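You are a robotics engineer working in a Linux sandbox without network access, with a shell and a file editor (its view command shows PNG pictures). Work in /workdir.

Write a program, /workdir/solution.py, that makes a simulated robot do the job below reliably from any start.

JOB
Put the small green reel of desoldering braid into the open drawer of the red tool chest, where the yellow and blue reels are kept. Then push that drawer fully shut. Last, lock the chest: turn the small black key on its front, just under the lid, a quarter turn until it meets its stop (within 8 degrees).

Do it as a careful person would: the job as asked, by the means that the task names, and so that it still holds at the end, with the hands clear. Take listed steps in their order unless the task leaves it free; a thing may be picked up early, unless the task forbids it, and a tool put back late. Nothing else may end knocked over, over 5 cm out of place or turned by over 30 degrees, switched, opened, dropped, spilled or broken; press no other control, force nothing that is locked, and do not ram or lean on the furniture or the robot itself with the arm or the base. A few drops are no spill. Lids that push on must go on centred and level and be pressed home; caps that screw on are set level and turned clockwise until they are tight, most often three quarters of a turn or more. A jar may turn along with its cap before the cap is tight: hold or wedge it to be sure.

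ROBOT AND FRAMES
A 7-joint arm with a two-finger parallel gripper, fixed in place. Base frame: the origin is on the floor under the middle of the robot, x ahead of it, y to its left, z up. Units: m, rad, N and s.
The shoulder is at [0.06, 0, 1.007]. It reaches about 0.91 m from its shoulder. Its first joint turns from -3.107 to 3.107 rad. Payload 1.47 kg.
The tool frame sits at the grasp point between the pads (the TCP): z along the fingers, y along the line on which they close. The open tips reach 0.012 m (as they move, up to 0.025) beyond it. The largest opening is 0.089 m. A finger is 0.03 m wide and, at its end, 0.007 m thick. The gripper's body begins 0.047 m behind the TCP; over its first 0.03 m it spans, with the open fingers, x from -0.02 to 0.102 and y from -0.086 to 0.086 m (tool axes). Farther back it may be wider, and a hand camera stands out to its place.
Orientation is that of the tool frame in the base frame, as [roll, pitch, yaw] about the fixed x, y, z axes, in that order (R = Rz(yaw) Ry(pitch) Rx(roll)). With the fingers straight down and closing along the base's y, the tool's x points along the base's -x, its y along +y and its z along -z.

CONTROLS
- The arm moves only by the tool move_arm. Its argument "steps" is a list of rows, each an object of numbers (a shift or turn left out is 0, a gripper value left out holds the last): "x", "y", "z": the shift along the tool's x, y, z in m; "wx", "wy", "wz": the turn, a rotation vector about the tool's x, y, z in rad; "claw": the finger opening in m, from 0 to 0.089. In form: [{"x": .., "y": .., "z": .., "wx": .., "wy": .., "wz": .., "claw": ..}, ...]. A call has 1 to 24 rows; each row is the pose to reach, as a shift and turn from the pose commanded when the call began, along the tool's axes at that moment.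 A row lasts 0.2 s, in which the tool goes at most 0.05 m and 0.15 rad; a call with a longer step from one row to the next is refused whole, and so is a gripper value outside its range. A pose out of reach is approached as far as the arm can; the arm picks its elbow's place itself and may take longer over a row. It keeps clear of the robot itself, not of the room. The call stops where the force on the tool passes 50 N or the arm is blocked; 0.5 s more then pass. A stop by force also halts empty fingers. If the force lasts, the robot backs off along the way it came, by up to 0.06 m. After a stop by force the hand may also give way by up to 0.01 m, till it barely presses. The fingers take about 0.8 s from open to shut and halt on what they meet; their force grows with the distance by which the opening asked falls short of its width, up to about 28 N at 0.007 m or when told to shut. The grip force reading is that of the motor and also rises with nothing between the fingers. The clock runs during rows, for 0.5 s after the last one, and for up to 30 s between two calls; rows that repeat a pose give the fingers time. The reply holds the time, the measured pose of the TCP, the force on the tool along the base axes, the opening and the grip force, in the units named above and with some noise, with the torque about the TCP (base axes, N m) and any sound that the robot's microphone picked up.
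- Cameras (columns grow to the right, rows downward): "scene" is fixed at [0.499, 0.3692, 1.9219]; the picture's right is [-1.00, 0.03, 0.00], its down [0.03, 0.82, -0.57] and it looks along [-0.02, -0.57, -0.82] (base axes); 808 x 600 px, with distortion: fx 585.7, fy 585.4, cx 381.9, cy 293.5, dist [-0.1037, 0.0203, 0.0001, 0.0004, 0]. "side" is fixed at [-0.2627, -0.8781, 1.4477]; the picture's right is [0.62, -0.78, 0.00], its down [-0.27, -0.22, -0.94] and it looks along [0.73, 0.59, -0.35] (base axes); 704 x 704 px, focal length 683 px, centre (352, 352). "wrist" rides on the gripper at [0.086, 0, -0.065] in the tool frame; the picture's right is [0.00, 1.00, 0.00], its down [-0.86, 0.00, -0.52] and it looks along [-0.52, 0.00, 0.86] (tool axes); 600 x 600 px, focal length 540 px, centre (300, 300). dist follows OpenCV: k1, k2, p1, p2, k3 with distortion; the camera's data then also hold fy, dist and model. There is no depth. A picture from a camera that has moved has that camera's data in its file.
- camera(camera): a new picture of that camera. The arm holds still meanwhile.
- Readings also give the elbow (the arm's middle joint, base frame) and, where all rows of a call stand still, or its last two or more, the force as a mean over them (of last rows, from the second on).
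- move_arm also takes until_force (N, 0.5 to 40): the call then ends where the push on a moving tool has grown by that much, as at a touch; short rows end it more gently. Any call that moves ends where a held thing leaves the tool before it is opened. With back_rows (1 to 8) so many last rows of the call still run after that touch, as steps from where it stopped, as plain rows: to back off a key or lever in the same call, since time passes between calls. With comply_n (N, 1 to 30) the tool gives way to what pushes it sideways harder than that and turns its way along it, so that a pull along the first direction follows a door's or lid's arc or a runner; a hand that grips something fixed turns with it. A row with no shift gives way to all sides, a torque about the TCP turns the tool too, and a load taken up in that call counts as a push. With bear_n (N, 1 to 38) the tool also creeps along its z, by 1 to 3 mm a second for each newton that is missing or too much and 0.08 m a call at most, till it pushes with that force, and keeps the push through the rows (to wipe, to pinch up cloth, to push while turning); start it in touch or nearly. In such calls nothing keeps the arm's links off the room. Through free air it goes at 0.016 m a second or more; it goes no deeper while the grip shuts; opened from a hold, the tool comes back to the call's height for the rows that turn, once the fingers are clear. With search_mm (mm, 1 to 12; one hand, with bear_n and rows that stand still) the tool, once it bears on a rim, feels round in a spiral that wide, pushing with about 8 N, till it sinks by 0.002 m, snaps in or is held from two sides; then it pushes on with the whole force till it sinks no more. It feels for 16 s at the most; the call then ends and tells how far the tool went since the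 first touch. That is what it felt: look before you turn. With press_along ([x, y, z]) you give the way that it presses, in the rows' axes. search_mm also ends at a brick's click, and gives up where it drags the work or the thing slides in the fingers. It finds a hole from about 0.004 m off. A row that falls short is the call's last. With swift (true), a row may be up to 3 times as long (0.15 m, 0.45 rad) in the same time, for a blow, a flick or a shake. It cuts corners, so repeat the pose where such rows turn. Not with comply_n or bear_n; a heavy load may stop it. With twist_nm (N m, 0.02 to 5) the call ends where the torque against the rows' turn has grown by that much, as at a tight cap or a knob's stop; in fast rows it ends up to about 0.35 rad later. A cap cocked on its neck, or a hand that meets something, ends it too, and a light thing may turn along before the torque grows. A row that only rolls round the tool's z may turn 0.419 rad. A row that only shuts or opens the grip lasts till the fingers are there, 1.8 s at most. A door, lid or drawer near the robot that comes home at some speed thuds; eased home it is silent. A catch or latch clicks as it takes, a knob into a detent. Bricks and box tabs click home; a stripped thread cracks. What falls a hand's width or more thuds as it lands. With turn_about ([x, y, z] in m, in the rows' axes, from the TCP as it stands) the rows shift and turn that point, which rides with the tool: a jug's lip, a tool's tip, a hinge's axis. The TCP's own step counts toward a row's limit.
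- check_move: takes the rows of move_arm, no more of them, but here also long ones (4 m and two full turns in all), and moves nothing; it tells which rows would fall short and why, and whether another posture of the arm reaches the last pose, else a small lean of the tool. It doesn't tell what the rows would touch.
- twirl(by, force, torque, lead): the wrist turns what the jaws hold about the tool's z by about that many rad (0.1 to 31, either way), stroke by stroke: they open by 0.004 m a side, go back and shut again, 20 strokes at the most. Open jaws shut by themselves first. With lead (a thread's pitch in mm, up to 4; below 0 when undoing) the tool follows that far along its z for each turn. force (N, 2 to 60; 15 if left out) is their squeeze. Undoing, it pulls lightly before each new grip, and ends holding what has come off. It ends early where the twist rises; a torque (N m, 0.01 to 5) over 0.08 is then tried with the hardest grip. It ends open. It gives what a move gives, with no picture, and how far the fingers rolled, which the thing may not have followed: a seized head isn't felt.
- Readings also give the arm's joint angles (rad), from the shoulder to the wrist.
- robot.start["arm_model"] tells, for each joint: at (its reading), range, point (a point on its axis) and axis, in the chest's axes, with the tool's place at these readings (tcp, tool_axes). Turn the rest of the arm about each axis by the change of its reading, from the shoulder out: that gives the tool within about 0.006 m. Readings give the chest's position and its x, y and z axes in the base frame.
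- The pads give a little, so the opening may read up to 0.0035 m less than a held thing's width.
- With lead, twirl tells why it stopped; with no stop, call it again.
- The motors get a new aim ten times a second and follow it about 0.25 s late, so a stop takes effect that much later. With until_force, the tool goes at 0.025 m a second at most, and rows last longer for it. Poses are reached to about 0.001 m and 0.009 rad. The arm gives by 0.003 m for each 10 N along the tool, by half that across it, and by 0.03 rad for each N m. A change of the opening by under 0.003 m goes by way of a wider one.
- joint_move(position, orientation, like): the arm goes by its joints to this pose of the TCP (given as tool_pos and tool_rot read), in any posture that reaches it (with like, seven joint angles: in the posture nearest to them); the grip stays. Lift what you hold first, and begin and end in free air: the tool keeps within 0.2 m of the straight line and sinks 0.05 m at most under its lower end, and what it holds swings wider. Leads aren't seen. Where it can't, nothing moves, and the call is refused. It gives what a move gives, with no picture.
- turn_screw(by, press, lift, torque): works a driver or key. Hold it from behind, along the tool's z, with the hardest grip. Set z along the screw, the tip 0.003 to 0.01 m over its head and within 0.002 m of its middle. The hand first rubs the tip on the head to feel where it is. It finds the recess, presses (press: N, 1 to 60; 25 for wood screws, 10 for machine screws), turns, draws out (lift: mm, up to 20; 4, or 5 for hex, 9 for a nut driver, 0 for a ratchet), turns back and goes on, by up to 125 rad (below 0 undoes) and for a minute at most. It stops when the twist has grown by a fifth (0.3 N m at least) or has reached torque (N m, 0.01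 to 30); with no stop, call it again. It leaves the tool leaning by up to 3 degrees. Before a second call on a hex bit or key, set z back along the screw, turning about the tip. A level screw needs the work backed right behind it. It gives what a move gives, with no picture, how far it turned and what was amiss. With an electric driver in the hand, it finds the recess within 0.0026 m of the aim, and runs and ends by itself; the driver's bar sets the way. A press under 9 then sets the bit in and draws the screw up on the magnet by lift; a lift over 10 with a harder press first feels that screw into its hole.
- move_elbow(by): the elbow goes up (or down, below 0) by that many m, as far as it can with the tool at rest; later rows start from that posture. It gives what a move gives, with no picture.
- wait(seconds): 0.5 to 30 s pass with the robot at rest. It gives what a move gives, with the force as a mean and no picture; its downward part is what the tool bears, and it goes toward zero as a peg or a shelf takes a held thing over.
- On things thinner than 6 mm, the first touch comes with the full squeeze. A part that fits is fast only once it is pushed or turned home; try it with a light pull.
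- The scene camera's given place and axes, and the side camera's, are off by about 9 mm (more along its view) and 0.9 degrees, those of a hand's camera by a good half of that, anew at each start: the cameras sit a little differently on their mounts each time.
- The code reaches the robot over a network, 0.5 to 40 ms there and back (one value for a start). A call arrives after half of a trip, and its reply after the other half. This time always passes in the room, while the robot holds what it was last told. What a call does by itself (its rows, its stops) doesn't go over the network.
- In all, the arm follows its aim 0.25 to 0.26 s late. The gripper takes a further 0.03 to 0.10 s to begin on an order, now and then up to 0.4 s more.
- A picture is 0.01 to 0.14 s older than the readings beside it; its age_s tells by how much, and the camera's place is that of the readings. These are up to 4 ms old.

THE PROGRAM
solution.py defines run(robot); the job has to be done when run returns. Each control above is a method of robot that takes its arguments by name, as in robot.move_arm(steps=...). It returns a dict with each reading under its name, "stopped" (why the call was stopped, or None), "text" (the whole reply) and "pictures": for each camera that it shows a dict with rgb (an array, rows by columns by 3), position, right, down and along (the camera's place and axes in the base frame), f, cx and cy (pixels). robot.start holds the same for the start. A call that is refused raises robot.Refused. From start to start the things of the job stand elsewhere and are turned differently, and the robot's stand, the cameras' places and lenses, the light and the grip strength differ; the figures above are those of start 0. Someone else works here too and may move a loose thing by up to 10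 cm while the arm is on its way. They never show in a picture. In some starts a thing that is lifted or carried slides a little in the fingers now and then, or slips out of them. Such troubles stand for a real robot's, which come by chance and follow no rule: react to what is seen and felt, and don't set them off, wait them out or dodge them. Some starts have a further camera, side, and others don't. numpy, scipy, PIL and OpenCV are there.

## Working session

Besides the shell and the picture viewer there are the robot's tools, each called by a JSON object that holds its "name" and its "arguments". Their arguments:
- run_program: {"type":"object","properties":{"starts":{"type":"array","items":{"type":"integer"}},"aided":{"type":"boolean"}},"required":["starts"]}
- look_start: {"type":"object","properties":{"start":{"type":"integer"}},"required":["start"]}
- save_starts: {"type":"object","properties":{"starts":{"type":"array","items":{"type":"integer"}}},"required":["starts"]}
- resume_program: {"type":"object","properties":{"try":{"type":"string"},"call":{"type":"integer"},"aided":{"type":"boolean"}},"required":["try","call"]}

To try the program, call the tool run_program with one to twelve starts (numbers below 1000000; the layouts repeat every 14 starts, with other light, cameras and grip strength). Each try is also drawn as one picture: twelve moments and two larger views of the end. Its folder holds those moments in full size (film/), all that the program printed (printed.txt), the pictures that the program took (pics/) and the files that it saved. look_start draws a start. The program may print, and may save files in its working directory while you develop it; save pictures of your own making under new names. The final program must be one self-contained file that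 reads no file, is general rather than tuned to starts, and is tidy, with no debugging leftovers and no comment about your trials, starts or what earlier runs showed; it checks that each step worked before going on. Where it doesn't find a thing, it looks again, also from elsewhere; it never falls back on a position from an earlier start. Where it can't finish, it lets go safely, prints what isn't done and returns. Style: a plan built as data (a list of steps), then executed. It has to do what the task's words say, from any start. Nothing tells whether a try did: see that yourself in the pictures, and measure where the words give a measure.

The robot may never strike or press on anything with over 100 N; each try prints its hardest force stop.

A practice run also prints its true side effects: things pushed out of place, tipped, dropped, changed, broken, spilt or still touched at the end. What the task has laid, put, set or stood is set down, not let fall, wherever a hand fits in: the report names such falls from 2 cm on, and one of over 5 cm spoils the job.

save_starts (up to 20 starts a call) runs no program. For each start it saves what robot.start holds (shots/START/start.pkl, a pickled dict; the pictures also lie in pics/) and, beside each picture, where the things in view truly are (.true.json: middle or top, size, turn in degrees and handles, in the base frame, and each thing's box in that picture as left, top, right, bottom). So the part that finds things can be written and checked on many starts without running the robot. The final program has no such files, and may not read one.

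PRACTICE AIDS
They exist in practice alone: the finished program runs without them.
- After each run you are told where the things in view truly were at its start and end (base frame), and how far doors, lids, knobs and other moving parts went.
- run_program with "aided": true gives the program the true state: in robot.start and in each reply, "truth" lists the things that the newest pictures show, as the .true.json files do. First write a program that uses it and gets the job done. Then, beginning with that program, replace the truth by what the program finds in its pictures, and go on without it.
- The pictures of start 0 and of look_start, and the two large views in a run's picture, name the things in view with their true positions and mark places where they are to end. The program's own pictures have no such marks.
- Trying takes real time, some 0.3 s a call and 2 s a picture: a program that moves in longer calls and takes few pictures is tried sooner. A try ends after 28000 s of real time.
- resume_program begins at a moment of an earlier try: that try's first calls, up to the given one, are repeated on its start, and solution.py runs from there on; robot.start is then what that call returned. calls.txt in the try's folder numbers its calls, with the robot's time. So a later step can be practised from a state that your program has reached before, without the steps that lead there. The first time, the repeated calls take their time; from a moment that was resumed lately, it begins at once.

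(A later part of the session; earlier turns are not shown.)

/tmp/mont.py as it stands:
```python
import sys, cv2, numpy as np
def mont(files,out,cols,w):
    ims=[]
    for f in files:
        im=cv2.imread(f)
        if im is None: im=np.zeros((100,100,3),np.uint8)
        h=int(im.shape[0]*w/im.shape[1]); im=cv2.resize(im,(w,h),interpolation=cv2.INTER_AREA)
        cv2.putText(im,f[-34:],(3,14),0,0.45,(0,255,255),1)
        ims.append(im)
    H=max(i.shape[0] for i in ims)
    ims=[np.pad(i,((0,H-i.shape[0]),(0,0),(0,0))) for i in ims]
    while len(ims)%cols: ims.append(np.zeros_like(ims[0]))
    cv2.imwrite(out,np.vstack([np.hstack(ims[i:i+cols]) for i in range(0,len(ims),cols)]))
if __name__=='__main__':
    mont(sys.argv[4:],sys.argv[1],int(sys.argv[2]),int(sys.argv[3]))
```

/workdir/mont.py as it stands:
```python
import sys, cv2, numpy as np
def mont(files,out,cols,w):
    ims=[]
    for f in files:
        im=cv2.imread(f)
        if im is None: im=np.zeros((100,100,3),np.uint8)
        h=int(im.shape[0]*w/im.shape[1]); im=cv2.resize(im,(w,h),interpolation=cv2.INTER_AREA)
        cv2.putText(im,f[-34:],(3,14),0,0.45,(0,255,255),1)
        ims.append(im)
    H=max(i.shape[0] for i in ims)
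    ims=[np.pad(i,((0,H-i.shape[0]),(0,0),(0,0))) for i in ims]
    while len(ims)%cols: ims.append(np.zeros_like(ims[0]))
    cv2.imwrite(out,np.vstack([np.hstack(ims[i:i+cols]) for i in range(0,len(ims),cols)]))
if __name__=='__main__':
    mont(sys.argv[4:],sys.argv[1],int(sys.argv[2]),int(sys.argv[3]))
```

{"name": "run_program", "arguments": {"starts": [1,2,3,4,6,7,8,9,10,11,13], "aided": false}}

```text
start 1: the program ran to its end; ended at 129 s after 95 calls; force stops 0; side effects: none; picture: runs/008_start1/film.png
truly, at the start (base frame, m): desoldering braid middle [0.474, -0.674, 0.905], turned -8.0 degrees; inside of the tool chest braid drawer top [0.701, 0.047, 1.114], turned -90.0 degrees; tool chest braid drawer middle [0.672, 0.047, 1.122], slid to 0.15 (shut 0.0, open 0.212); tool chest lock key middle [0.693, -0.003, 1.231], turned to 0.0 degrees (shut 0.0, open 90.0); desoldering braid middle [0.65, 0.13, 1.119], turned -96.0 degrees; desoldering braid middle [0.654, 0.047, 1.119], turned -80.0 degrees
truly, at the end (base frame, m): desoldering braid middle [0.775, -0.028, 1.119], turned 10.0 degrees; inside of the tool chest braid drawer top [0.851, 0.047, 1.114], turned -90.0 degrees; tool chest braid drawer middle [0.822, 0.047, 1.122], slid to -0.0 (shut 0.0, open 0.212); tool chest lock key middle [0.693, -0.003, 1.231], turned to 90.0 degrees (shut 0.0, open 90.0); tool chest tweezers drawer middle [0.822, 0.047, 1.171], slid to 0.0 (shut 0.0, open 0.212); tool chest lid middle [0.854, -0.093, 1.29], turned to -0.0 degrees (shut 0.0, open 95.0); tool chest drivers drawer middle [0.819, -0.093, 1.067], slid to 0.0 (shut 0.0, open 0.212); tool chest flux drawer middle [0.822, -0.234, 1.171], slid to 0.0 (shut 0.0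, open 0.212); desoldering braid middle [0.899, 0.051, 1.119], turned -84.0 degrees; tool chest stubs drawer middle [0.822, -0.234, 1.122], slid to 0.0 (shut 0.0, open 0.212); tool chest boards drawer middle [0.819, -0.093, 1.006], slid to 0.0 (shut 0.0, open 0.212); desoldering braid middle [0.899, 0.135, 1.119], turned -91.0 degrees; flux pen middle [0.883, -0.243, 1.171], turned -94.0 degrees; flux brush middle [0.923, -0.213, 1.224], turned -92.0 degrees; flux pen middle [0.534, 0.179, 0.908], turned -10.0 degrees; precision screwdriver middle [0.844, -0.274, 1.065], turned -89.0 degrees
truly, parts that move: tool chest braid drawer slides from 0 (shut) to 212 (open) mm: 150 at the start, -0 to 150 on the way, -0 at the end; tool chest lock key turns from 0 (shut) to 90 (open) degrees: 0 at the start, 0 to 90 on the way, 90 at the end; tool chest lid turns from 0 (shut) to 95 (open) degrees: -0 at the start, -0 to -0 on the way, -0 at the end; tool chest tweezers drawer slides from 0 (shut) to 212 (open) mm: 0 at the start, 0 to 0 on the way, 0 at the end; tool chest drivers drawer slides from 0 (shut) to 212 (open) mm: 0 at the start, 0 to 0 on the way, 0 at the end; tool chest flux drawer slides from 0 (shut) to 212 (open) mm: 0 at the start, 0 to 0 on the way, 0 at the end; tool chest boards drawer slides from 0 (shut) to 212 (open) mm: 0 at the start, 0 to 0 on the way, 0 at the end; tool chest stubs drawer slides from 0 (shut) to 212 (open) mm: 0 at the start, 0 to 0 on the way, 0 at the end
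lock at [ 0.706  -0.0026  1.2307], chest turned -0.2 degrees, drawer open 0.1479 m
green reel at [ 0.4732 -0.673   0.9052]
pick up the reel: the reel has gone from under the hand
green reel at [ 0.4316 -0.6037  0.9052]
reel lies at [ 0.6224 -0.0268  1.1192]
drawer stops -0.0041 m from shut
push the drawer shut: the drawer does not go fully home
drawer stops -0.0040 m from shut
lock at [ 0.7064 -0.0029  1.2303], key at 0 degrees
key turned to 90.0 degrees stopped in row 12: the torque grew by the amount asked; the commanded pose is now the measured one [0.3, 0.7, 0.6] [-0.1, -0.02, -0.02]
key seen at 92 degrees
Done: the reel is in the drawer, the drawer is shut and the chest is locked.

start 2: the program ran to its end; ended at 113 s after 88 calls; force stops 0; side effects: none; picture: runs/008_start2/film.png
truly, at the start (base frame, m): desoldering braid middle [0.677, 0.025, 0.905], turned -27.0 degrees; inside of the tool chest braid drawer top [0.462, 0.458, 1.114], turned -45.0 degrees; tool chest braid drawer middle [0.441, 0.438, 1.122], slid to 0.15 (shut 0.0, open 0.212); tool chest lock key middle [0.492, 0.417, 1.231], turned to 0.0 degrees (shut 0.0, open 90.0); desoldering braid middle [0.429, 0.425, 1.119], turned -35.0 degrees
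truly, at the end (base frame, m): desoldering braid middle [0.566, 0.456, 1.119], turned 23.0 degrees; tool chest braid drawer middle [0.547, 0.544, 1.122], slid to -0.0 (shut 0.0, open 0.212); tool chest lock key middle [0.492, 0.417, 1.231], turned to 90.0 degrees (shut 0.0, open 90.0); tool chest tweezers drawer middle [0.547, 0.544, 1.171], slid to 0.0 (shut 0.0, open 0.212); desoldering braid middle [0.535, 0.531, 1.119], turned -35.0 degrees; tool chest lid middle [0.669, 0.468, 1.29], turned to -0.0 degrees (shut 0.0, open 95.0); desoldering braid middle [0.474, 0.587, 1.119], turned -51.0 degrees; flux pen middle [0.705, 0.301, 1.171], turned -40.0 degrees; tool chest drivers drawer middle [0.645, 0.443, 1.067], slid to 0.0 (shut 0.0, open 0.212); tool chest flux drawer middle [0.746, 0.346, 1.171], slid to 0.0 (shut 0.0, open 0.212); desoldering braid middle [0.6, 0.601, 1.119], turned -39.0 degrees; tool chest stubs drawer middle [0.746, 0.346, 1.122], slid to 0.0 (shut 0.0, open 0.212); tool chest boards drawer middle [0.645, 0.443, 1.006], slid to 0.0 (shut 0.0, open 0.212); desoldering braid middle [0.54, 0.66, 1.119], turned -46.0 degrees; flux pen middle [0.251, 0.434, 0.908], turned 35.0 degrees; brass standoff middle [0.325, 0.523, 0.913], turned -45.0 degrees
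truly, parts that move: tool chest braid drawer slides from 0 (shut) to 212 (open) mm: 150 at the start, -0 to 150 on the way, -0 at the end; tool chest lock key turns from 0 (shut) to 90 (open) degrees: 0 at the start, 0 to 90 on the way, 90 at the end; tool chest tweezers drawer slides from 0 (shut) to 212 (open) mm: 0 at the start, 0 to 0 on the way, 0 at the end; tool chest lid turns from 0 (shut) to 95 (open) degrees: -0 at the start, -0 to -0 on the way, -0 at the end; tool chest drivers drawer slides from 0 (shut) to 212 (open) mm: 0 at the start, 0 to 0 on the way, 0 at the end; tool chest flux drawer slides from 0 (shut) to 212 (open) mm: 0 at the start, 0 to 0 on the way, 0 at the end; tool chest stubs drawer slides from 0 (shut) to 212 (open) mm: 0 at the start, 0 to 0 on the way, 0 at the end; tool chest boards drawer slides from 0 (shut) to 212 (open) mm: 0 at the start, 0 to 0 on the way, 0 at the end
lock at [0.5022 0.4286 1.2312], chest turned 45.2 degrees, drawer open 0.1498 m
green reel at [0.6756 0.026  0.9057]
pick up the reel: the reel has gone from under the hand
green reel at [ 0.7065 -0.0437  0.9057]
reel lies at [0.4585 0.35   1.1197]
drawer stops -0.0022 m from shut
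lock at [0.5025 0.4286 1.2305], key at 0 degrees
key turned to 90.0 degrees stopped in row 11: the torque grew by the amount asked; the commanded pose is now the measured one [0.1, 0.0, 1.7] [-0.03, -0.08, 0.36]
key seen at 88 degrees
Done: the reel is in the drawer, the drawer is shut and the chest is locked.

start 3: the program ran to its end; ended at 103 s after 73 calls; force stops 0; side effects: none; picture: runs/008_start3/film.png
truly, at the start (base frame, m): desoldering braid middle [-0.001, -0.752, 0.905], turned -60.0 degrees; inside of the tool chest braid drawer top [0.529, -0.462, 1.114], turned -135.0 degrees; tool chest braid drawer middle [0.509, -0.441, 1.122], slid to 0.15 (shut 0.0, open 0.212); tool chest lock key middle [0.488, -0.492, 1.231], turned to 0.0 degrees (shut 0.0, open 90.0); desoldering braid middle [0.552, -0.368, 1.119], turned -141.0 degrees; desoldering braid middle [0.496, -0.429, 1.119], turned -125.0 degrees
truly, at the end (base frame, m): desoldering braid middle [0.528, -0.567, 1.119], turned -26.0 degrees; tool chest braid drawer middle [0.615, -0.547, 1.122], slid to -0.0 (shut 0.0, open 0.212); tool chest lock key middle [0.488, -0.492, 1.231], turned to 90.0 degrees (shut 0.0, open 90.0); tool chest tweezers drawer middle [0.615, -0.547, 1.171], slid to 0.0 (shut 0.0, open 0.212); desoldering braid middle [0.602, -0.535, 1.119], turned -125.0 degrees; tool chest lid middle [0.538, -0.669, 1.29], turned to -0.0 degrees (shut 0.0, open 95.0); precision screwdriver middle [0.487, -0.617, 1.065], turned -134.0 degrees; desoldering braid middle [0.658, -0.474, 1.119], turned -141.0 degrees; tool chest drivers drawer middle [0.514, -0.645, 1.067], slid to 0.0 (shut 0.0, open 0.212); tool chest flux drawer middle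 [0.416, -0.746, 1.171], slid to 0.0 (shut 0.0, open 0.212); tool chest stubs drawer middle [0.416, -0.746, 1.122], slid to 0.0 (shut 0.0, open 0.212); tool chest boards drawer middle [0.513, -0.645, 1.006], slid to 0.0 (shut 0.0, open 0.212); flux pen middle [0.504, -0.251, 0.908], turned -55.0 degrees; brass standoff middle [0.594, -0.325, 0.913], turned -135.0 degrees; tool chest spools drawer middle [0.513, -0.644, 0.941], slid to 0.0 (shut 0.0, open 0.212)
truly, parts that move: tool chest braid drawer slides from 0 (shut) to 212 (open) mm: 150 at the start, -0 to 150 on the way, -0 at the end; tool chest lock key turns from 0 (shut) to 90 (open) degrees: 0 at the start, 0 to 90 on the way, 90 at the end; tool chest tweezers drawer slides from 0 (shut) to 212 (open) mm: 0 at the start, 0 to 0 on the way, 0 at the end; tool chest lid turns from 0 (shut) to 95 (open) degrees: -0 at the start, -0 to -0 on the way, -0 at the end; tool chest drivers drawer slides from 0 (shut) to 212 (open) mm: 0 at the start, 0 to 0 on the way, 0 at the end; tool chest flux drawer slides from 0 (shut) to 212 (open) mm: 0 at the start, 0 to 0 on the way, 0 at the end; tool chest stubs drawer slides from 0 (shut) to 212 (open) mm: 0 at the start, 0 to 0 on the way, 0 at the end; tool chest boards drawer slides from 0 (shut) to 212 (open) mm: 0 at the start, 0 to 0 on the way, 0 at the end
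lock at [ 0.4995 -0.5033  1.2305], chest turned -45.0 degrees, drawer open 0.1483 m
green reel at [-2.000e-04 -7.524e-01  9.050e-01]
reel lies at [ 0.4229 -0.4603  1.119 ]
drawer stops -0.0010 m from shut
lock at [ 0.4993 -0.5033  1.2306], key at 0 degrees
key turned to 90.1 degrees stopped in row 12: the torque grew by the amount asked; the commanded pose is now the measured one [-0.8, -0.3, 1.5] [-0.2, 0.13, -0.12]
key seen at 90 degrees
Done: the reel is in the drawer, the drawer is shut and the chest is locked.

start 4: the program ran to its end; ended at 111 s after 75 calls; force stops 0; side effects: none; picture: runs/008_start4/film.png
truly, at the start (base frame, m): desoldering braid middle [0.808, -0.198, 0.905], turned 75.0 degrees; inside of the tool chest braid drawer top [0.462, 0.529, 1.114], turned -45.0 degrees; tool chest braid drawer middle [0.441, 0.509, 1.122], slid to 0.15 (shut 0.0, open 0.212); tool chest lock key middle [0.492, 0.488, 1.231], turned to 0.0 degrees (shut 0.0, open 90.0)
truly, at the end (base frame, m): desoldering braid middle [0.567, 0.527, 1.119], turned 75.0 degrees; tool chest braid drawer middle [0.547, 0.615, 1.122], slid to -0.0 (shut 0.0, open 0.212); tool chest lock key middle [0.492, 0.488, 1.231], turned to 90.0 degrees (shut 0.0, open 90.0); tool chest tweezers drawer middle [0.547, 0.615, 1.171], slid to 0.0 (shut 0.0, open 0.212); desoldering braid middle [0.535, 0.602, 1.119], turned -35.0 degrees; tool chest lid middle [0.669, 0.538, 1.29], turned to -0.0 degrees (shut 0.0, open 95.0); tweezers middle [0.567, 0.629, 1.168], turned -41.0 degrees; precision screwdriver middle [0.617, 0.487, 1.065], turned -44.0 degrees; desoldering braid middle [0.474, 0.658, 1.119], turned -51.0 degrees; tool chest drivers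 drawer middle [0.645, 0.514, 1.067], slid to 0.0 (shut 0.0, open 0.212); flux pen middle [0.744, 0.414, 1.171], turned -43.0 degrees; tool chest flux drawer middle [0.746, 0.416, 1.171], slid to 0.0 (shut 0.0, open 0.212); desoldering braid middle [0.6, 0.672, 1.119], turned -39.0 degrees; tool chest stubs drawer middle [0.746, 0.416, 1.122], slid to 0.0 (shut 0.0, open 0.212); tool chest boards drawer middle [0.645, 0.514, 1.006], slid to 0.0 (shut 0.0, open 0.212); desoldering braid middle [0.54, 0.731, 1.119], turned -46.0 degrees
truly, parts that move: tool chest braid drawer slides from 0 (shut) to 212 (open) mm: 150 at the start, -0 to 150 on the way, -0 at the end; tool chest lock key turns from 0 (shut) to 90 (open) degrees: 0 at the start, 0 to 90 on the way, 90 at the end; tool chest tweezers drawer slides from 0 (shut) to 212 (open) mm: 0 at the start, 0 to 0 on the way, 0 at the end; tool chest lid turns from 0 (shut) to 95 (open) degrees: -0 at the start, -0 to -0 on the way, -0 at the end; tool chest drivers drawer slides from 0 (shut) to 212 (open) mm: 0 at the start, 0 to 0 on the way, 0 at the end; tool chest flux drawer slides from 0 (shut) to 212 (open) mm: 0 at the start, 0 to 0 on the way, 0 at the end; tool chest boards drawer slides from 0 (shut) to 212 (open) mm: 0 at the start, 0 to 0 on the way, 0 at the end; tool chest stubs drawer slides from 0 (shut) to 212 (open) mm: 0 at the start, 0 to 0 on the way, 0 at the end
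lock at [0.5006 0.4975 1.2312], chest turned 45.2 degrees, drawer open 0.1475 m
green reel at [ 0.8071 -0.1992  0.9057]
reel lies at [0.4599 0.4201 1.1197]
drawer stops -0.0044 m from shut
lock at [0.5014 0.4976 1.2307], key at 0 degrees
key turned to 90.0 degrees stopped in row 12: the torque grew by the amount asked; the commanded pose is now the measured one [-1.6, 0.2, 0.4] [0.0, -0.06, -0.21]
key seen at 90 degrees
Done: the reel is in the drawer, the drawer is shut and the chest is locked.

start 6: the program ran to its end; ended at 40 s after 41 calls; force stops 0; side effects: none; picture: runs/008_start6/film.png
truly, at the start (base frame, m): desoldering braid middle [0.034, -0.728, 0.905], turned 125.0 degrees; inside of the tool chest braid drawer top [0.494, -0.497, 1.114], turned -135.0 degrees; tool chest braid drawer middle [0.473, -0.477, 1.122], slid to 0.15 (shut 0.0, open 0.212); tool chest lock key middle [0.453, -0.527, 1.231], turned to 0.0 degrees (shut 0.0, open 90.0); desoldering braid middle [0.461, -0.464, 1.119], turned -125.0 degrees; desoldering braid middle [0.516, -0.404, 1.119], turned -141.0 degrees
truly, at the end (base frame, m): desoldering braid middle [0.034, -0.728, 0.905], turned 125.0 degrees; inside of the tool chest braid drawer top [0.494, -0.497, 1.114], turned -135.0 degrees; tool chest braid drawer middle [0.473, -0.477, 1.122], slid to 0.15 (shut 0.0, open 0.212); tool chest lock key middle [0.453, -0.527, 1.231], turned to 0.0 degrees (shut 0.0, open 90.0); desoldering braid middle [0.516, -0.404, 1.119], turned -141.0 degrees; desoldering braid middle [0.461, -0.464, 1.119], turned -125.0 degrees; desoldering braid middle [0.589, -0.47, 1.119], turned -136.0 degrees; desoldering braid middle [0.53, -0.529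, 1.119], turned -129.0 degrees; heat tape roll middle [0.649, -0.562, 1.224], turned -135.0 degrees; tool chest tweezers drawer middle [0.58, -0.583, 1.171], slid to 0.0 (shut 0.0, open 0.212); tool chest lid middle [0.503, -0.705, 1.29], turned to -0.0 degrees (shut 0.0, open 95.0); tweezers middle [0.638, -0.642, 1.168], turned -135.0 degrees
truly, parts that move: tool chest braid drawer slides from 0 (shut) to 212 (open) mm: 150 at the start, 150 to 150 on the way, 150 at the end; tool chest lock key turns from 0 (shut) to 90 (open) degrees: 0 at the start, 0 to 0 on the way, 0 at the end; tool chest lid turns from 0 (shut) to 95 (open) degrees: -0 at the start, -0 to -0 on the way, -0 at the end; tool chest tweezers drawer slides from 0 (shut) to 212 (open) mm: 0 at the start, 0 to 0 on the way, 0 at the end; tool chest flux drawer slides from 0 (shut) to 212 (open) mm: 0 at the start, 0 to 0 on the way, 0 at the end; tool chest drivers drawer slides from 0 (shut) to 212 (open) mm: 0 at the start, 0 to 0 on the way, 0 at the end; tool chest stubs drawer slides from 0 (shut) to 212 (open) mm: 0 at the start, 0 to 0 on the way, 0 at the end
measure the chest: the lock is not in sight
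measure the chest: the lock is not in sight
find the tool chest: the arm fell short
measure the chest: the lock is not in sight
Not done: measure the chest; find the green reel; pick up the reel; carry the reel to the drawer; set the reel down in the drawer; see that the reel lies in the drawer; push the drawer shut; take hold of the key; turn the key to its stop; let go of the key; stand clear

start 7: the program ran to its end; ended at 106 s after 74 calls; force stops 0; side effects: none; picture: runs/008_start7/film.png
truly, at the start (base frame, m): desoldering braid middle [0.512, -0.417, 0.905], turned -130.0 degrees; inside of the tool chest braid drawer top [0.751, 0.097, 1.114], turned -90.0 degrees; tool chest braid drawer middle [0.722, 0.097, 1.122], slid to 0.15 (shut 0.0, open 0.212); tool chest lock key middle [0.743, 0.047, 1.231], turned to 0.0 degrees (shut 0.0, open 90.0); desoldering braid middle [0.701, 0.179, 1.119], turned -96.0 degrees; desoldering braid middle [0.704, 0.097, 1.119], turned -80.0 degrees
truly, at the end (base frame, m): desoldering braid middle [0.824, 0.021, 1.119], turned -102.0 degrees; tool chest braid drawer middle [0.872, 0.097, 1.122], slid to -0.0 (shut 0.0, open 0.212); tool chest lock key middle [0.743, 0.047, 1.231], turned to 90.0 degrees (shut 0.0, open 90.0); tool chest tweezers drawer middle [0.872, 0.097, 1.171], slid to 0.0 (shut 0.0, open 0.212); desoldering braid middle [0.854, 0.097, 1.119], turned -80.0 degrees; tool chest lid middle [0.904, -0.043, 1.29], turned to -0.0 degrees (shut 0.0, open 95.0); precision screwdriver middle [0.831, -0.042, 1.065], turned -89.0 degrees; desoldering braid middle [0.85, 0.179, 1.119], turned -96.0 degrees; tool chest drivers drawer middle [0.869, -0.043, 1.067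], slid to 0.0 (shut 0.0, open 0.212); tool chest flux drawer middle [0.872, -0.184, 1.171], slid to 0.0 (shut 0.0, open 0.212); desoldering braid middle [0.949, 0.1, 1.119], turned -84.0 degrees; tool chest stubs drawer middle [0.872, -0.184, 1.122], slid to 0.0 (shut 0.0, open 0.212); tool chest boards drawer middle [0.869, -0.043, 1.006], slid to 0.0 (shut 0.0, open 0.212); flux pen middle [0.584, 0.229, 0.908], turned -10.0 degrees; brass standoff middle [0.7, 0.24, 0.913], turned -90.0 degrees; tool chest spools drawer middle [0.868, -0.043, 0.941], slid to 0.0 (shut 0.0, open 0.212)
truly, parts that move: tool chest braid drawer slides from 0 (shut) to 212 (open) mm: 150 at the start, -0 to 150 on the way, -0 at the end; tool chest lock key turns from 0 (shut) to 90 (open) degrees: 0 at the start, 0 to 90 on the way, 90 at the end; tool chest tweezers drawer slides from 0 (shut) to 212 (open) mm: 0 at the start, 0 to 0 on the way, 0 at the end; tool chest lid turns from 0 (shut) to 95 (open) degrees: -0 at the start, -0 to -0 on the way, -0 at the end; tool chest drivers drawer slides from 0 (shut) to 212 (open) mm: 0 at the start, 0 to 0 on the way, 0 at the end; tool chest flux drawer slides from 0 (shut) to 212 (open) mm: 0 at the start, 0 to 0 on the way, 0 at the end; tool chest boards drawer slides from 0 (shut) to 212 (open) mm: 0 at the start, 0 to 0 on the way, 0 at the end; tool chest stubs drawer slides from 0 (shut) to 212 (open) mm: 0 at the start, 0 to 0 on the way, 0 at the end
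lock at [0.7581 0.0468 1.2308], chest turned 0.3 degrees, drawer open 0.1482 m
green reel at [ 0.5116 -0.4175  0.9053]
reel lies at [0.6743 0.0205 1.1193]
drawer stops -0.0024 m from shut
lock at [0.7588 0.0462 1.2302], key at 0 degrees
key turned to 90.0 degrees stopped in row 12: the torque grew by the amount asked; the commanded pose is now the measured one [-0.5, 2.1, -1.7] [-0.14, 0.03, -0.03]
key seen at 92 degrees
Done: the reel is in the drawer, the drawer is shut and the chest is locked.

start 8: the program ran to its end; ended at 183 s after 172 calls; force stops 0; side effects: none; picture: runs/008_start8/film.png
truly, at the start (base frame, m): desoldering braid middle [-0.01, -0.791, 0.905], turned -139.0 degrees; inside of the tool chest braid drawer top [0.564, -0.497, 1.114], turned -135.0 degrees; tool chest braid drawer middle [0.544, -0.477, 1.122], slid to 0.15 (shut 0.0, open 0.212); tool chest lock key middle [0.523, -0.527, 1.231], turned to 0.0 degrees (shut 0.0, open 90.0); desoldering braid middle [0.531, -0.464, 1.119], turned -125.0 degrees
truly, at the end (base frame, m): desoldering braid middle [0.566, -0.592, 1.119], turned -91.0 degrees; tool chest braid drawer middle [0.65, -0.583, 1.122], slid to -0.0 (shut 0.0, open 0.212); tool chest lock key middle [0.523, -0.527, 1.231], turned to 90.0 degrees (shut 0.0, open 90.0); tweezers middle [0.638, -0.564, 1.168], turned -136.0 degrees; tool chest tweezers drawer middle [0.65, -0.583, 1.171], slid to 0.0 (shut 0.0, open 0.212); desoldering braid middle [0.637, -0.57, 1.119], turned -125.0 degrees; tool chest lid middle [0.574, -0.705, 1.29], turned to -0.0 degrees (shut 0.0, open 95.0); precision screwdriver middle [0.522, -0.653, 1.065], turned -134.0 degrees; desoldering braid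 middle [0.693, -0.51, 1.119], turned -141.0 degrees; tool chest drivers drawer middle [0.549, -0.68, 1.067], slid to 0.0 (shut 0.0, open 0.212); tool chest flux drawer middle [0.452, -0.782, 1.171], slid to 0.0 (shut 0.0, open 0.212); desoldering braid middle [0.707, -0.635, 1.119], turned -129.0 degrees; tool chest stubs drawer middle [0.452, -0.782, 1.122], slid to 0.0 (shut 0.0, open 0.212); tool chest boards drawer middle [0.549, -0.68, 1.006], slid to 0.0 (shut 0.0, open 0.212); desoldering braid middle [0.766, -0.576, 1.119], turned -136.0 degrees; flux pen middle [0.54, -0.286, 0.908], turned -55.0 degrees
truly, parts that move: tool chest braid drawer slides from 0 (shut) to 212 (open) mm: 150 at the start, -0 to 150 on the way, -0 at the end; tool chest lock key turns from 0 (shut) to 90 (open) degrees: 0 at the start, 0 to 90 on the way, 90 at the end; tool chest tweezers drawer slides from 0 (shut) to 212 (open) mm: 0 at the start, 0 to 0 on the way, 0 at the end; tool chest lid turns from 0 (shut) to 95 (open) degrees: -0 at the start, -0 to -0 on the way, -0 at the end; tool chest drivers drawer slides from 0 (shut) to 212 (open) mm: 0 at the start, 0 to 0 on the way, 0 at the end; tool chest flux drawer slides from 0 (shut) to 212 (open) mm: 0 at the start, 0 to 0 on the way, 0 at the end; tool chest stubs drawer slides from 0 (shut) to 212 (open) mm: 0 at the start, 0 to 0 on the way, 0 at the end; tool chest boards drawer slides from 0 (shut) to 212 (open) mm: 0 at the start, 0 to 0 on the way, 0 at the end
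lock at [ 0.5333 -0.5378  1.2312], chest turned -44.7 degrees, drawer open 0.1476 m
green reel at [-0.0108 -0.7922  0.9057]
pick up the reel: the reel has moved
green reel at [-0.004  -0.8542  0.9057]
pick up the reel: the arm fell short
the reel could not be put back: there is no way back
green reel at [-0.0019 -0.852   0.9057]
pick up the reel: the arm fell short
the reel could not be put back: there is no way back
green reel at [-0.0013 -0.851   0.9057]
carry the reel to the drawer: there is no way to the drawer
the reel could not be put back: the arm fell short
green reel at [-0.0018 -0.851   0.9057]
reel lies at [ 0.4588 -0.4864  1.1197]
drawer stops -0.0030 m from shut
lock at [ 0.5332 -0.5388  1.2306], key at 0 degrees
key turned to 90.0 degrees stopped in row 11: the torque grew by the amount asked; the commanded pose is now the measured one [0.8, 1.1, 0.3] [-0.05, 0.05, -0.16]
key seen at 90 degrees
Done: the reel is in the drawer, the drawer is shut and the chest is locked.

start 9: the program ran to its end; ended at 103 s after 73 calls; force stops 0; side effects: none; picture: runs/008_start9/film.png
truly, at the start (base frame, m): desoldering braid middle [0.02, -0.682, 0.905], turned 100.0 degrees; inside of the tool chest braid drawer top [0.529, -0.532, 1.114], turned -135.0 degrees; tool chest braid drawer middle [0.509, -0.512, 1.122], slid to 0.15 (shut 0.0, open 0.212); tool chest lock key middle [0.488, -0.563, 1.231], turned to 0.0 degrees (shut 0.0, open 90.0); desoldering braid middle [0.552, -0.439, 1.119], turned -141.0 degrees; desoldering braid middle [0.496, -0.5, 1.119], turned -125.0 degrees
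truly, at the end (base frame, m): desoldering braid middle [0.527, -0.638, 1.119], turned 134.0 degrees; tool chest braid drawer middle [0.615, -0.618, 1.122], slid to -0.0 (shut 0.0, open 0.212); tool chest lock key middle [0.488, -0.563, 1.231], turned to 90.0 degrees (shut 0.0, open 90.0); tool chest tweezers drawer middle [0.615, -0.618, 1.171], slid to 0.0 (shut 0.0, open 0.212); desoldering braid middle [0.602, -0.606, 1.119], turned -125.0 degrees; tool chest lid middle [0.538, -0.74, 1.29], turned to -0.0 degrees (shut 0.0, open 95.0); precision screwdriver middle [0.487, -0.688, 1.065], turned -134.0 degrees; desoldering braid middle [0.658, -0.545, 1.119], turned -141.0 degrees; flux pen middle [0.371, -0.775, 1.171], turned -130.0 degrees; tool chest drivers drawer middle [0.514, -0.716, 1.067], slid to 0.0 (shut 0.0, open 0.212); tool chest flux drawer middle [0.416, -0.817, 1.171], slid to 0.0 (shut 0.0, open 0.212); desoldering braid middle [0.672, -0.671, 1.119], turned -129.0 degrees; tool chest stubs drawer middle [0.416, -0.817, 1.122], slid to 0.0 (shut 0.0, open 0.212); tool chest boards drawer middle [0.513, -0.715, 1.006], slid to 0.0 (shut 0.0, open 0.212); desoldering braid middle [0.731, -0.611, 1.119], turned -136.0 degrees; flux pen middle [0.504, -0.321, 0.908], turned -55.0 degrees
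truly, parts that move: tool chest braid drawer slides from 0 (shut) to 212 (open) mm: 150 at the start, -0 to 150 on the way, -0 at the end; tool chest lock key turns from 0 (shut) to 90 (open) degrees: 0 at the start, 0 to 90 on the way, 90 at the end; tool chest lid turns from 0 (shut) to 95 (open) degrees: -0 at the start, -0 to -0 on the way, -0 at the end; tool chest tweezers drawer slides from 0 (shut) to 212 (open) mm: 0 at the start, 0 to 0 on the way, 0 at the end; tool chest drivers drawer slides from 0 (shut) to 212 (open) mm: 0 at the start, 0 to 0 on the way, 0 at the end; tool chest flux drawer slides from 0 (shut) to 212 (open) mm: 0 at the start, 0 to 0 on the way, 0 at the end; tool chest boards drawer slides from 0 (shut) to 212 (open) mm: 0 at the start, 0 to 0 on the way, 0 at the end; tool chest stubs drawer slides from 0 (shut) to 212 (open) mm: 0 at the start, 0 to 0 on the way, 0 at the end
lock at [ 0.497  -0.5735  1.2306], chest turned -45.2 degrees, drawer open 0.1485 m
green reel at [ 0.0182 -0.6815  0.9051]
reel lies at [ 0.4191 -0.5308  1.1191]
drawer stops -0.0029 m from shut
lock at [ 0.4974 -0.573   1.2305], key at 0 degrees
key turned to 90.0 degrees stopped in row 12: the torque grew by the amount asked; the commanded pose is now the measured one [1.0, 0.8, 0.8] [-0.09, 0.11, 0.36]
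key seen at 92 degrees
Done: the reel is in the drawer, the drawer is shut and the chest is locked.

start 10: the program ran to its end; ended at 107 s after 74 calls; force stops 0; side effects: none; picture: runs/008_start10/film.png
truly, at the start (base frame, m): desoldering braid middle [0.436, -0.619, 0.905], turned -95.0 degrees; inside of the tool chest braid drawer top [0.65, -0.003, 1.114], turned -90.0 degrees; tool chest braid drawer middle [0.622, -0.003, 1.122], slid to 0.15 (shut 0.0, open 0.212); tool chest lock key middle [0.643, -0.053, 1.231], turned to 0.0 degrees (shut 0.0, open 90.0); desoldering braid middle [0.601, 0.079, 1.119], turned -96.0 degrees; desoldering braid middle [0.604, -0.003, 1.119], turned -80.0 degrees; desoldering braid middle [0.699, 0.084, 1.119], turned -91.0 degrees
truly, at the end (base frame, m): desoldering braid middle [0.723, -0.08, 1.119], turned -51.0 degrees; tool chest braid drawer middle [0.772, -0.003, 1.122], slid to -0.0 (shut 0.0, open 0.212); tool chest lock key middle [0.643, -0.053, 1.231], turned to 90.0 degrees (shut 0.0, open 90.0); tool chest tweezers drawer middle [0.772, -0.003, 1.171], slid to 0.0 (shut 0.0, open 0.212); desoldering braid middle [0.754, -0.003, 1.119], turned -80.0 degrees; tool chest lid middle [0.804, -0.143, 1.29], turned to -0.0 degrees (shut 0.0, open 95.0); precision screwdriver middle [0.731, -0.142, 1.065], turned -89.0 degrees; desoldering braid middle [0.75, 0.079, 1.119], turned -96.0 degrees; flux pen middle [0.711, -0.286, 1.171], turned -85.0 degrees; tool chest drivers drawer middle [0.769, -0.143, 1.067], slid to 0.0 (shut 0.0, open 0.212); tool chest flux drawer middle [0.772, -0.284, 1.171], slid to 0.0 (shut 0.0, open 0.212); desoldering braid middle [0.849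, 0.0, 1.119], turned -84.0 degrees; tool chest stubs drawer middle [0.772, -0.284, 1.122], slid to 0.0 (shut 0.0, open 0.212); tool chest boards drawer middle [0.769, -0.143, 1.006], slid to 0.0 (shut 0.0, open 0.212); flux pen middle [0.484, 0.129, 0.908], turned -10.0 degrees; brass standoff middle [0.6, 0.14, 0.913], turned -90.0 degrees
truly, parts that move: tool chest braid drawer slides from 0 (shut) to 212 (open) mm: 150 at the start, -0 to 150 on the way, -0 at the end; tool chest lock key turns from 0 (shut) to 90 (open) degrees: 0 at the start, 0 to 90 on the way, 90 at the end; tool chest lid turns from 0 (shut) to 95 (open) degrees: -0 at the start, -0 to -0 on the way, -0 at the end; tool chest tweezers drawer slides from 0 (shut) to 212 (open) mm: 0 at the start, 0 to 0 on the way, 0 at the end; tool chest drivers drawer slides from 0 (shut) to 212 (open) mm: 0 at the start, 0 to 0 on the way, 0 at the end; tool chest flux drawer slides from 0 (shut) to 212 (open) mm: 0 at the start, 0 to 0 on the way, 0 at the end; tool chest stubs drawer slides from 0 (shut) to 212 (open) mm: 0 at the start, 0 to 0 on the way, 0 at the end; tool chest boards drawer slides from 0 (shut) to 212 (open) mm: 0 at the start, 0 to 0 on the way, 0 at the end
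lock at [ 0.6572 -0.0545  1.2311], chest turned -0.1 degrees, drawer open 0.1486 m
green reel at [ 0.435  -0.6196  0.9056]
reel lies at [ 0.5719 -0.0807  1.1196]
drawer stops -0.0028 m from shut
lock at [ 0.6579 -0.0547  1.2303], key at 0 degrees
key turned to 90.0 degrees stopped in row 12: the torque grew by the amount asked; the commanded pose is now the measured one [-0.9, 1.2, 0.5] [-0.05, -0.01, 0.04]
key seen at 90 degrees
Done: the reel is in the drawer, the drawer is shut and the chest is locked.

start 11: the program ran to its end; ended at 135 s after 105 calls; force stops 0; side effects: none; picture: runs/008_start11/film.png
truly, at the start (base frame, m): desoldering braid middle [0.776, -0.157, 0.905], turned 22.0 degrees; inside of the tool chest braid drawer top [0.532, 0.458, 1.114], turned -45.0 degrees; tool chest braid drawer middle [0.512, 0.438, 1.122], slid to 0.15 (shut 0.0, open 0.212); tool chest lock key middle [0.563, 0.417, 1.231], turned to 0.0 degrees (shut 0.0, open 90.0); desoldering braid middle [0.439, 0.481, 1.119], turned -51.0 degrees; desoldering braid middle [0.5, 0.425, 1.119], turned -35.0 degrees
truly, at the end (base frame, m): desoldering braid middle [0.638, 0.46, 1.119], turned 54.0 degrees; inside of the tool chest braid drawer top [0.638, 0.565, 1.114], turned -45.0 degrees; tool chest braid drawer middle [0.618, 0.544, 1.122], slid to -0.0 (shut 0.0, open 0.212); tool chest lock key middle [0.563, 0.417, 1.231], turned to 90.0 degrees (shut 0.0, open 90.0); tool chest tweezers drawer middle [0.618, 0.544, 1.171], slid to 0.0 (shut 0.0, open 0.212); desoldering braid middle [0.606, 0.531, 1.119], turned -35.0 degrees; tool chest lid middle [0.74, 0.468, 1.29], turned to -0.0 degrees (shut 0.0, open 95.0); tweezers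 middle [0.637, 0.558, 1.168], turned -41.0 degrees; desoldering braid middle [0.545, 0.587, 1.119], turned -51.0 degrees; tool chest drivers drawer middle [0.716, 0.443, 1.067], slid to 0.0 (shut 0.0, open 0.212); flux pen middle [0.815, 0.344, 1.171], turned -43.0 degrees; tool chest flux drawer middle [0.817, 0.346, 1.171], slid to 0.0 (shut 0.0, open 0.212); desoldering braid middle [0.67, 0.601, 1.119], turned -39.0 degrees; tool chest stubs drawer middle [0.817, 0.346, 1.122], slid to 0.0 (shut 0.0, open 0.212); tool chest boards drawer middle [0.715, 0.443, 1.006], slid to 0.0 (shut 0.0, open 0.212); desoldering braid middle [0.611, 0.66, 1.119], turned -46.0 degrees
truly, parts that move: tool chest braid drawer slides from 0 (shut) to 212 (open) mm: 150 at the start, -0 to 150 on the way, -0 at the end; tool chest lock key turns from 0 (shut) to 90 (open) degrees: 0 at the start, 0 to 90 on the way, 90 at the end; tool chest lid turns from 0 (shut) to 95 (open) degrees: -0 at the start, -0 to -0 on the way, -0 at the end; tool chest tweezers drawer slides from 0 (shut) to 212 (open) mm: 0 at the start, 0 to 0 on the way, 0 at the end; tool chest drivers drawer slides from 0 (shut) to 212 (open) mm: 0 at the start, 0 to 0 on the way, 0 at the end; tool chest flux drawer slides from 0 (shut) to 212 (open) mm: 0 at the start, 0 to 0 on the way, 0 at the end; tool chest boards drawer slides from 0 (shut) to 212 (open) mm: 0 at the start, 0 to 0 on the way, 0 at the end; tool chest stubs drawer slides from 0 (shut) to 212 (open) mm: 0 at the start, 0 to 0 on the way, 0 at the end
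lock at [0.5728 0.4288 1.2311], chest turned 45.0 degrees, drawer open 0.1490 m
green reel at [ 0.7757 -0.1565  0.9056]
carry the reel to the drawer: the reel slipped out of the fingers
green reel at [0.6282 0.1736 0.9056]
pick up the reel: the reel has gone from under the hand
green reel at [0.6835 0.0938 0.9056]
reel lies at [0.5303 0.3538 1.1196]
drawer stops -0.0018 m from shut
lock at [0.5732 0.4292 1.2305], key at 0 degrees
key turned to 90.0 degrees stopped in row 12: the torque grew by the amount asked; the commanded pose is now the measured one [1.8, -2.2, 0.1] [-0.02, -0.06, 0.2]
key seen at 90 degrees
Done: the reel is in the drawer, the drawer is shut and the chest is locked.

start 13: the program ran to its end; ended at 108 s after 74 calls; force stops 0; side effects: none; picture: runs/008_start13/film.png
truly, at the start (base frame, m): desoldering braid middle [0.563, -0.527, 0.905], turned -145.0 degrees; inside of the tool chest braid drawer top [0.651, 0.047, 1.114], turned -90.0 degrees; tool chest braid drawer middle [0.622, 0.047, 1.122], slid to 0.15 (shut 0.0, open 0.212); tool chest lock key middle [0.643, -0.003, 1.231], turned to 0.0 degrees (shut 0.0, open 90.0); desoldering braid middle [0.604, 0.047, 1.119], turned -80.0 degrees; desoldering braid middle [0.601, 0.129, 1.119], turned -96.0 degrees; desoldering braid middle [0.699, 0.05, 1.119], turned -84.0 degrees
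truly, at the end (base frame, m): desoldering braid middle [0.725, -0.029, 1.119], turned -113.0 degrees; tool chest braid drawer middle [0.772, 0.047, 1.122], slid to -0.0 (shut 0.0, open 0.212); tool chest lock key middle [0.643, -0.003, 1.231], turned to 90.0 degrees (shut 0.0, open 90.0); tweezers middle [0.75, 0.052, 1.168], turned -91.0 degrees; tool chest tweezers drawer middle [0.772, 0.047, 1.171], slid to 0.0 (shut 0.0, open 0.212); desoldering braid middle [0.754, 0.047, 1.119], turned -80.0 degrees; tool chest lid middle [0.804, -0.093, 1.29], turned to -0.0 degrees (shut 0.0, open 95.0); desoldering braid middle [0.75, 0.129, 1.119], turned -96.0 degrees; tool chest drivers drawer middle [0.769, -0.093, 1.067], slid to 0.0 (shut 0.0, open 0.212); tool chest flux drawer middle [0.772, -0.234, 1.171], slid to 0.0 (shut 0.0, open 0.212); desoldering braid middle [0.849, 0.05, 1.119], turned -84.0 degrees; tool chest stubs drawer middle [0.772, -0.234, 1.122], slid to 0.0 (shut 0.0, open 0.212); tool chest boards drawer middle [0.769, -0.093, 1.006], slid to 0.0 (shut 0.0, open 0.212); flux pen middle [0.484, 0.179, 0.908], turned -10.0 degrees; brass standoff middle [0.6, 0.19, 0.913], turned -90.0 degrees; tool chest spools drawer middle [0.768, -0.093, 0.941], slid to 0.0 (shut 0.0, open 0.212)
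truly, parts that move: tool chest braid drawer slides from 0 (shut) to 212 (open) mm: 150 at the start, -0 to 150 on the way, -0 at the end; tool chest lock key turns from 0 (shut) to 90 (open) degrees: 0 at the start, 0 to 90 on the way, 90 at the end; tool chest lid turns from 0 (shut) to 95 (open) degrees: -0 at the start, -0 to -0 on the way, -0 at the end; tool chest tweezers drawer slides from 0 (shut) to 212 (open) mm: 0 at the start, 0 to 0 on the way, 0 at the end; tool chest drivers drawer slides from 0 (shut) to 212 (open) mm: 0 at the start, 0 to 0 on the way, 0 at the end; tool chest flux drawer slides from 0 (shut) to 212 (open) mm: 0 at the start, 0 to 0 on the way, 0 at the end; tool chest boards drawer slides from 0 (shut) to 212 (open) mm: 0 at the start, 0 to 0 on the way, 0 at the end; tool chest stubs drawer slides from 0 (shut) to 212 (open) mm: 0 at the start, 0 to 0 on the way, 0 at the end
lock at [ 0.6571 -0.002   1.2312], chest turned 0.4 degrees, drawer open 0.1486 m
green reel at [ 0.5617 -0.5268  0.9057]
reel lies at [ 0.5736 -0.0279  1.1197]
drawer stops -0.0036 m from shut
lock at [ 0.6578 -0.0029  1.2306], key at 0 degrees
key turned to 90.0 degrees stopped in row 12: the torque grew by the amount asked; the commanded pose is now the measured one [0.2, 0.5, 0.2] [-0.14, 0.04, -0.11]
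key seen at 92 degrees
Done: the reel is in the drawer, the drawer is shut and the chest is locked.
```

```bash
cd /workdir && ls runs/008_start6 runs/008_start6/pics | tr '\n' ' '; echo; cut -c1-330 runs/008_start6/log.txt | head -45; python3 mont.py v/a.png 4 400 $(ls runs/008_start6/pics/*.png | head -12)
```

```text
runs/008_start6: calls.txt film film.png log.txt pics printed.txt solution.py  runs/008_start6/pics: 000_scene.json 000_scene.png 000_side.json 000_side.png 000_wrist.json 000_wrist.png 005_wrist.json 005_wrist.png 008_wrist.json 008_wrist.png 011_wrist.json 011_wrist.png 016_wrist.json 016_wrist.png 019_wrist.json 019_wrist.png 021_wrist.json 021_wrist.png 025_wrist.json 025_wrist.png 034_wrist.json 034_wrist.png 040_wrist.json 040_wrist.png 043_wrist.json 043_wrist.png 047_wrist.json 047_wrist.png 
1 move_arm {'steps': 20} follow<move<roll_to<find_chest {'clock': 4.9, 'tool_pos': [0.2272, -0.2264, 1.3405], 'wrist_force': [0.5, 0.5, 0.4], 'grip_width': 0.0888, 'grasp_force': 0.0, 'joint angles': [-0.565, -0.195, -0.26, 1.042, -0.066, 2.286, -0.052]}
2 check_move {'steps': 1} reaches<route_to<travel<measure_chest 
3 move_arm {'steps': 9} follow<move<travel<measure_chest {'clock': 7.4, 'tool_pos': [0.3772, -0.4025, 1.3917], 'wrist_force': [-0.2, -0.2, 0.6], 'grip_width': 0.0888, 'grasp_force': 0.1, 'joint angles': [-0.555, -0.182, -0.311, 1.33, -0.003, 1.199, -0.07]}
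4 camera {'camera': 'wrist'} picture<look<measure_chest<<module> 
5 check_move {'steps': 1} reaches<route_to<travel<measure_chest 
6 move_arm {'steps': 5} follow<move<travel<measure_chest {'clock': 9.1, 'tool_pos': [0.306, -0.471, 1.3904], 'wrist_force': [0.0, -0.3, -0.4], 'grip_width': 0.0888, 'grasp_force': 0.0, 'joint angles': [-0.621, -0.093, -0.518, 1.227, 0.208, 1.248, -0.332]}
7 camera {'camera': 'wrist'} picture<look<measure_chest<<module> 
8 check_move {'steps': 1} reaches<route_to<travel<measure_chest 
9 move_arm {'steps': 7} follow<move<travel<measure_chest {'clock': 11.1, 'tool_pos': [0.4513, -0.3362, 1.39], 'wrist_force': [-0.2, 0.0, 0.0], 'grip_width': 0.0888, 'grasp_force': 0.0, 'joint angles': [-0.482, -0.162, -0.148, 1.323, -0.162, 1.206, 0.169]}
10 camera {'camera': 'wrist'} picture<look<measure_chest<<module> 
11 move_arm {'steps': 4} follow<move<find_chest<<module> {'clock': 12.8, 'tool_pos': [0.4504, -0.3346, 1.467], 'wrist_force': [-0.1, 0.2, 0.2], 'grip_width': 0.0888, 'grasp_force': 0.1, 'joint angles': [-0.546, 0.237, -0.195, 0.487, -0.026, 1.641, 0.08]}
12 move_arm {'steps': 8} follow<move<roll_to<find_chest {'clock': 14.9, 'tool_pos': [0.4508, -0.3347, 1.4672], 'wrist_force': [0.6, -0.7, -0.2], 'grip_width': 0.0888, 'grasp_force': 0.1, 'joint angles': [-0.579, 0.253, -0.143, 0.457, -0.045, 1.655, -0.361]}
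13 move_arm {'steps': 11} follow<find_chest<<module><_run_code {'clock': 17.7, 'tool_pos': [0.3906, 0.0005, 1.4672], 'wrist_force': [-0.2, -0.4, -0.2], 'grip_width': 0.0888, 'grasp_force': 0.2, 'joint angles': [-0.319, -0.656, 0.098, 1.541, 0.239, 1.306, -0.157]}
14 camera {'camera': 'wrist'} picture<look<find_chest<<module> 
15 move_arm {'steps': 9} follow<find_chest<<module><_run_code {'clock': 20.0, 'tool_pos': [0.2889, -0.2374, 1.4672], 'wrist_force': [-0.4, 0.4, -0.5], 'grip_width': 0.0888, 'grasp_force': 0.1, 'joint angles': [-0.698, -0.644, -0.033, 1.536, -0.077, 1.297, 0.049]}
16 camera {'camera': 'wrist'} picture<look<find_chest<<module> 
17 move_arm {'steps': 15} follow<find_chest<<module><_run_code {'clock': 23.6, 'tool_pos': [0.2889, 0.2375, 1.465], 'wrist_force': [-0.2, 0.1, -0.7], 'grip_width': 0.0888, 'grasp_force': 0.1, 'joint angles': [0.031, -0.705, 0.211, 1.529, 0.572, 1.408, -0.361]}
18 camera {'camera': 'wrist'} picture<look<find_chest<<module> 
19 check_move {'steps': 1} reaches<route_to<travel<measure_chest 
20 move_arm {'steps': 21} follow<move<travel<measure_chest {'clock': 28.7, 'tool_pos': [0.4123, -0.4734, 1.3898], 'wrist_force': [0.9, 0.0, -0.3], 'grip_width': 0.0888, 'grasp_force': 0.1, 'joint angles': [-0.545, 0.314, -0.89, 0.789, 0.791, 1.51, -0.62]}
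21 camera {'camera': 'wrist'} picture<look<measure_chest<<module> 
22 check_move {'steps': 1} reaches<route_to<travel<measure_chest row 1 (row 1: the arm is stretched; short by 0.06 m and 0.0 rad; no clear posture reaches the last pose from here; it does with the tool turned by [-0.262, -0.454, 0.0] rad about the base axes)
23 check_move {'steps': 2} reaches<route_to<travel<measure_chest row 1, 2 (row 1: the arm is stretched; short by 0.06 m and 0.0 rad; no clear posture reaches the last pose from here; it does with the tool turned by [-0.262, -0.454, 0.0] rad about the base axes)
24 check_move {'steps': 2} reaches<route_to<travel<measure_chest row 2 (row 2: the arm is stretched; short by 0.057 m and 0.0 rad; no clear posture reaches the last pose from here; it does with the tool turned by [-0.262, -0.454, 0.0] rad about the base axes)
25 check_move {'steps': 1} reaches<route_to<travel<measure_chest row 1 (row 1: the arm is stretched; short by 0.096 m and 0.157 rad; no clear posture reaches the last pose from here)
26 check_move {'steps': 2} reaches<route_to<travel<measure_chest row 1, 2 (row 1: the arm is stretched; short by 0.096 m and 0.157 rad; no clear posture reaches the last pose from here)
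27 check_move {'steps': 2} reaches<route_to<travel<measure_chest row 2 (row 2: the arm is stretched; short by 0.096 m and 0.157 rad; no clear posture reaches the last pose from here)
28 check_move {'steps': 1} reaches<route_to<travel<measure_chest 
29 move_arm {'steps': 5} follow<move<travel<measure_chest {'clock': 30.5, 'tool_pos': [0.4583, -0.3845, 1.3918], 'wrist_force': [0.3, 0.3, -0.9], 'grip_width': 0.0888, 'grasp_force': 0.2, 'joint angles': [-0.04, 0.01, -0.841, 1.122, 0.279, 1.272, -0.347]}
30 camera {'camera': 'wrist'} picture<look<measure_chest<<module> 
31 move_arm {'steps': 4} follow<move<find_chest<<module> {'clock': 31.7, 'tool_pos': [0.4585, -0.3847, 1.4404], 'wrist_force': [0.2, -0.9, -0.3], 'grip_width': 0.0888, 'grasp_force': 0.0, 'joint angles': [-0.621, 0.407, -0.826, 0.386, 0.833, 1.703, -0.347]}
32 move_arm {'steps': 8} follow<move<roll_to<find_chest {'clock': 34.1, 'tool_pos': [0.4583, -0.3852, 1.4407], 'wrist_force': [0.3, 0.2, 0.2], 'grip_width': 0.0888, 'grasp_force': 0.0, 'joint angles': [-0.644, 0.415, -0.815, 0.365, 0.845, 1.709, 0.068]}
33 check_move {'steps': 1} reaches<route_to<travel<measure_chest 
34 move_arm {'steps': 5} follow<move<travel<measure_chest {'clock': 35.9, 'tool_pos': [0.3772, -0.4022, 1.3912], 'wrist_force': [0.2, -0.1, 0.5], 'grip_width': 0.0888, 'grasp_force': 0.0, 'joint angles': [0.072, -0.264, -0.756, 1.325, -0.241, 1.222, 0.059]}
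35 camera {'camera': 'wrist'} picture<look<measure_chest<<module> 
36 check_move {'steps': 1} reaches<route_to<travel<measure_chest 
37 move_arm {'steps': 5} follow<move<travel<measure_chest {'clock': 37.5, 'tool_pos': [0.306, -0.4709, 1.3916], 'wrist_force': [-0.2, -0.2, -0.2], 'grip_width': 0.0888, 'grasp_force': 0.2, 'joint angles': [0.101, -0.208, -1.051, 1.232, -0.042, 1.232, -0.208]}
38 camera {'camera': 'wrist'} picture<look<measure_chest<<module> 
39 check_move {'steps': 1} reaches<route_to<travel<measure_chest 
40 move_arm {'steps': 7} follow<move<travel<measure_chest {'clock': 39.6, 'tool_pos': [0.4507, -0.3353, 1.3898], 'wrist_force': [0.0, 0.6, -0.1], 'grip_width': 0.0888, 'grasp_force': 0.1, 'joint angles': [0.059, -0.199, -0.571, 1.316, -0.311, 1.234, 0.255]}
41 camera {'camera': 'wrist'} picture<look<measure_chest<<module> 
```

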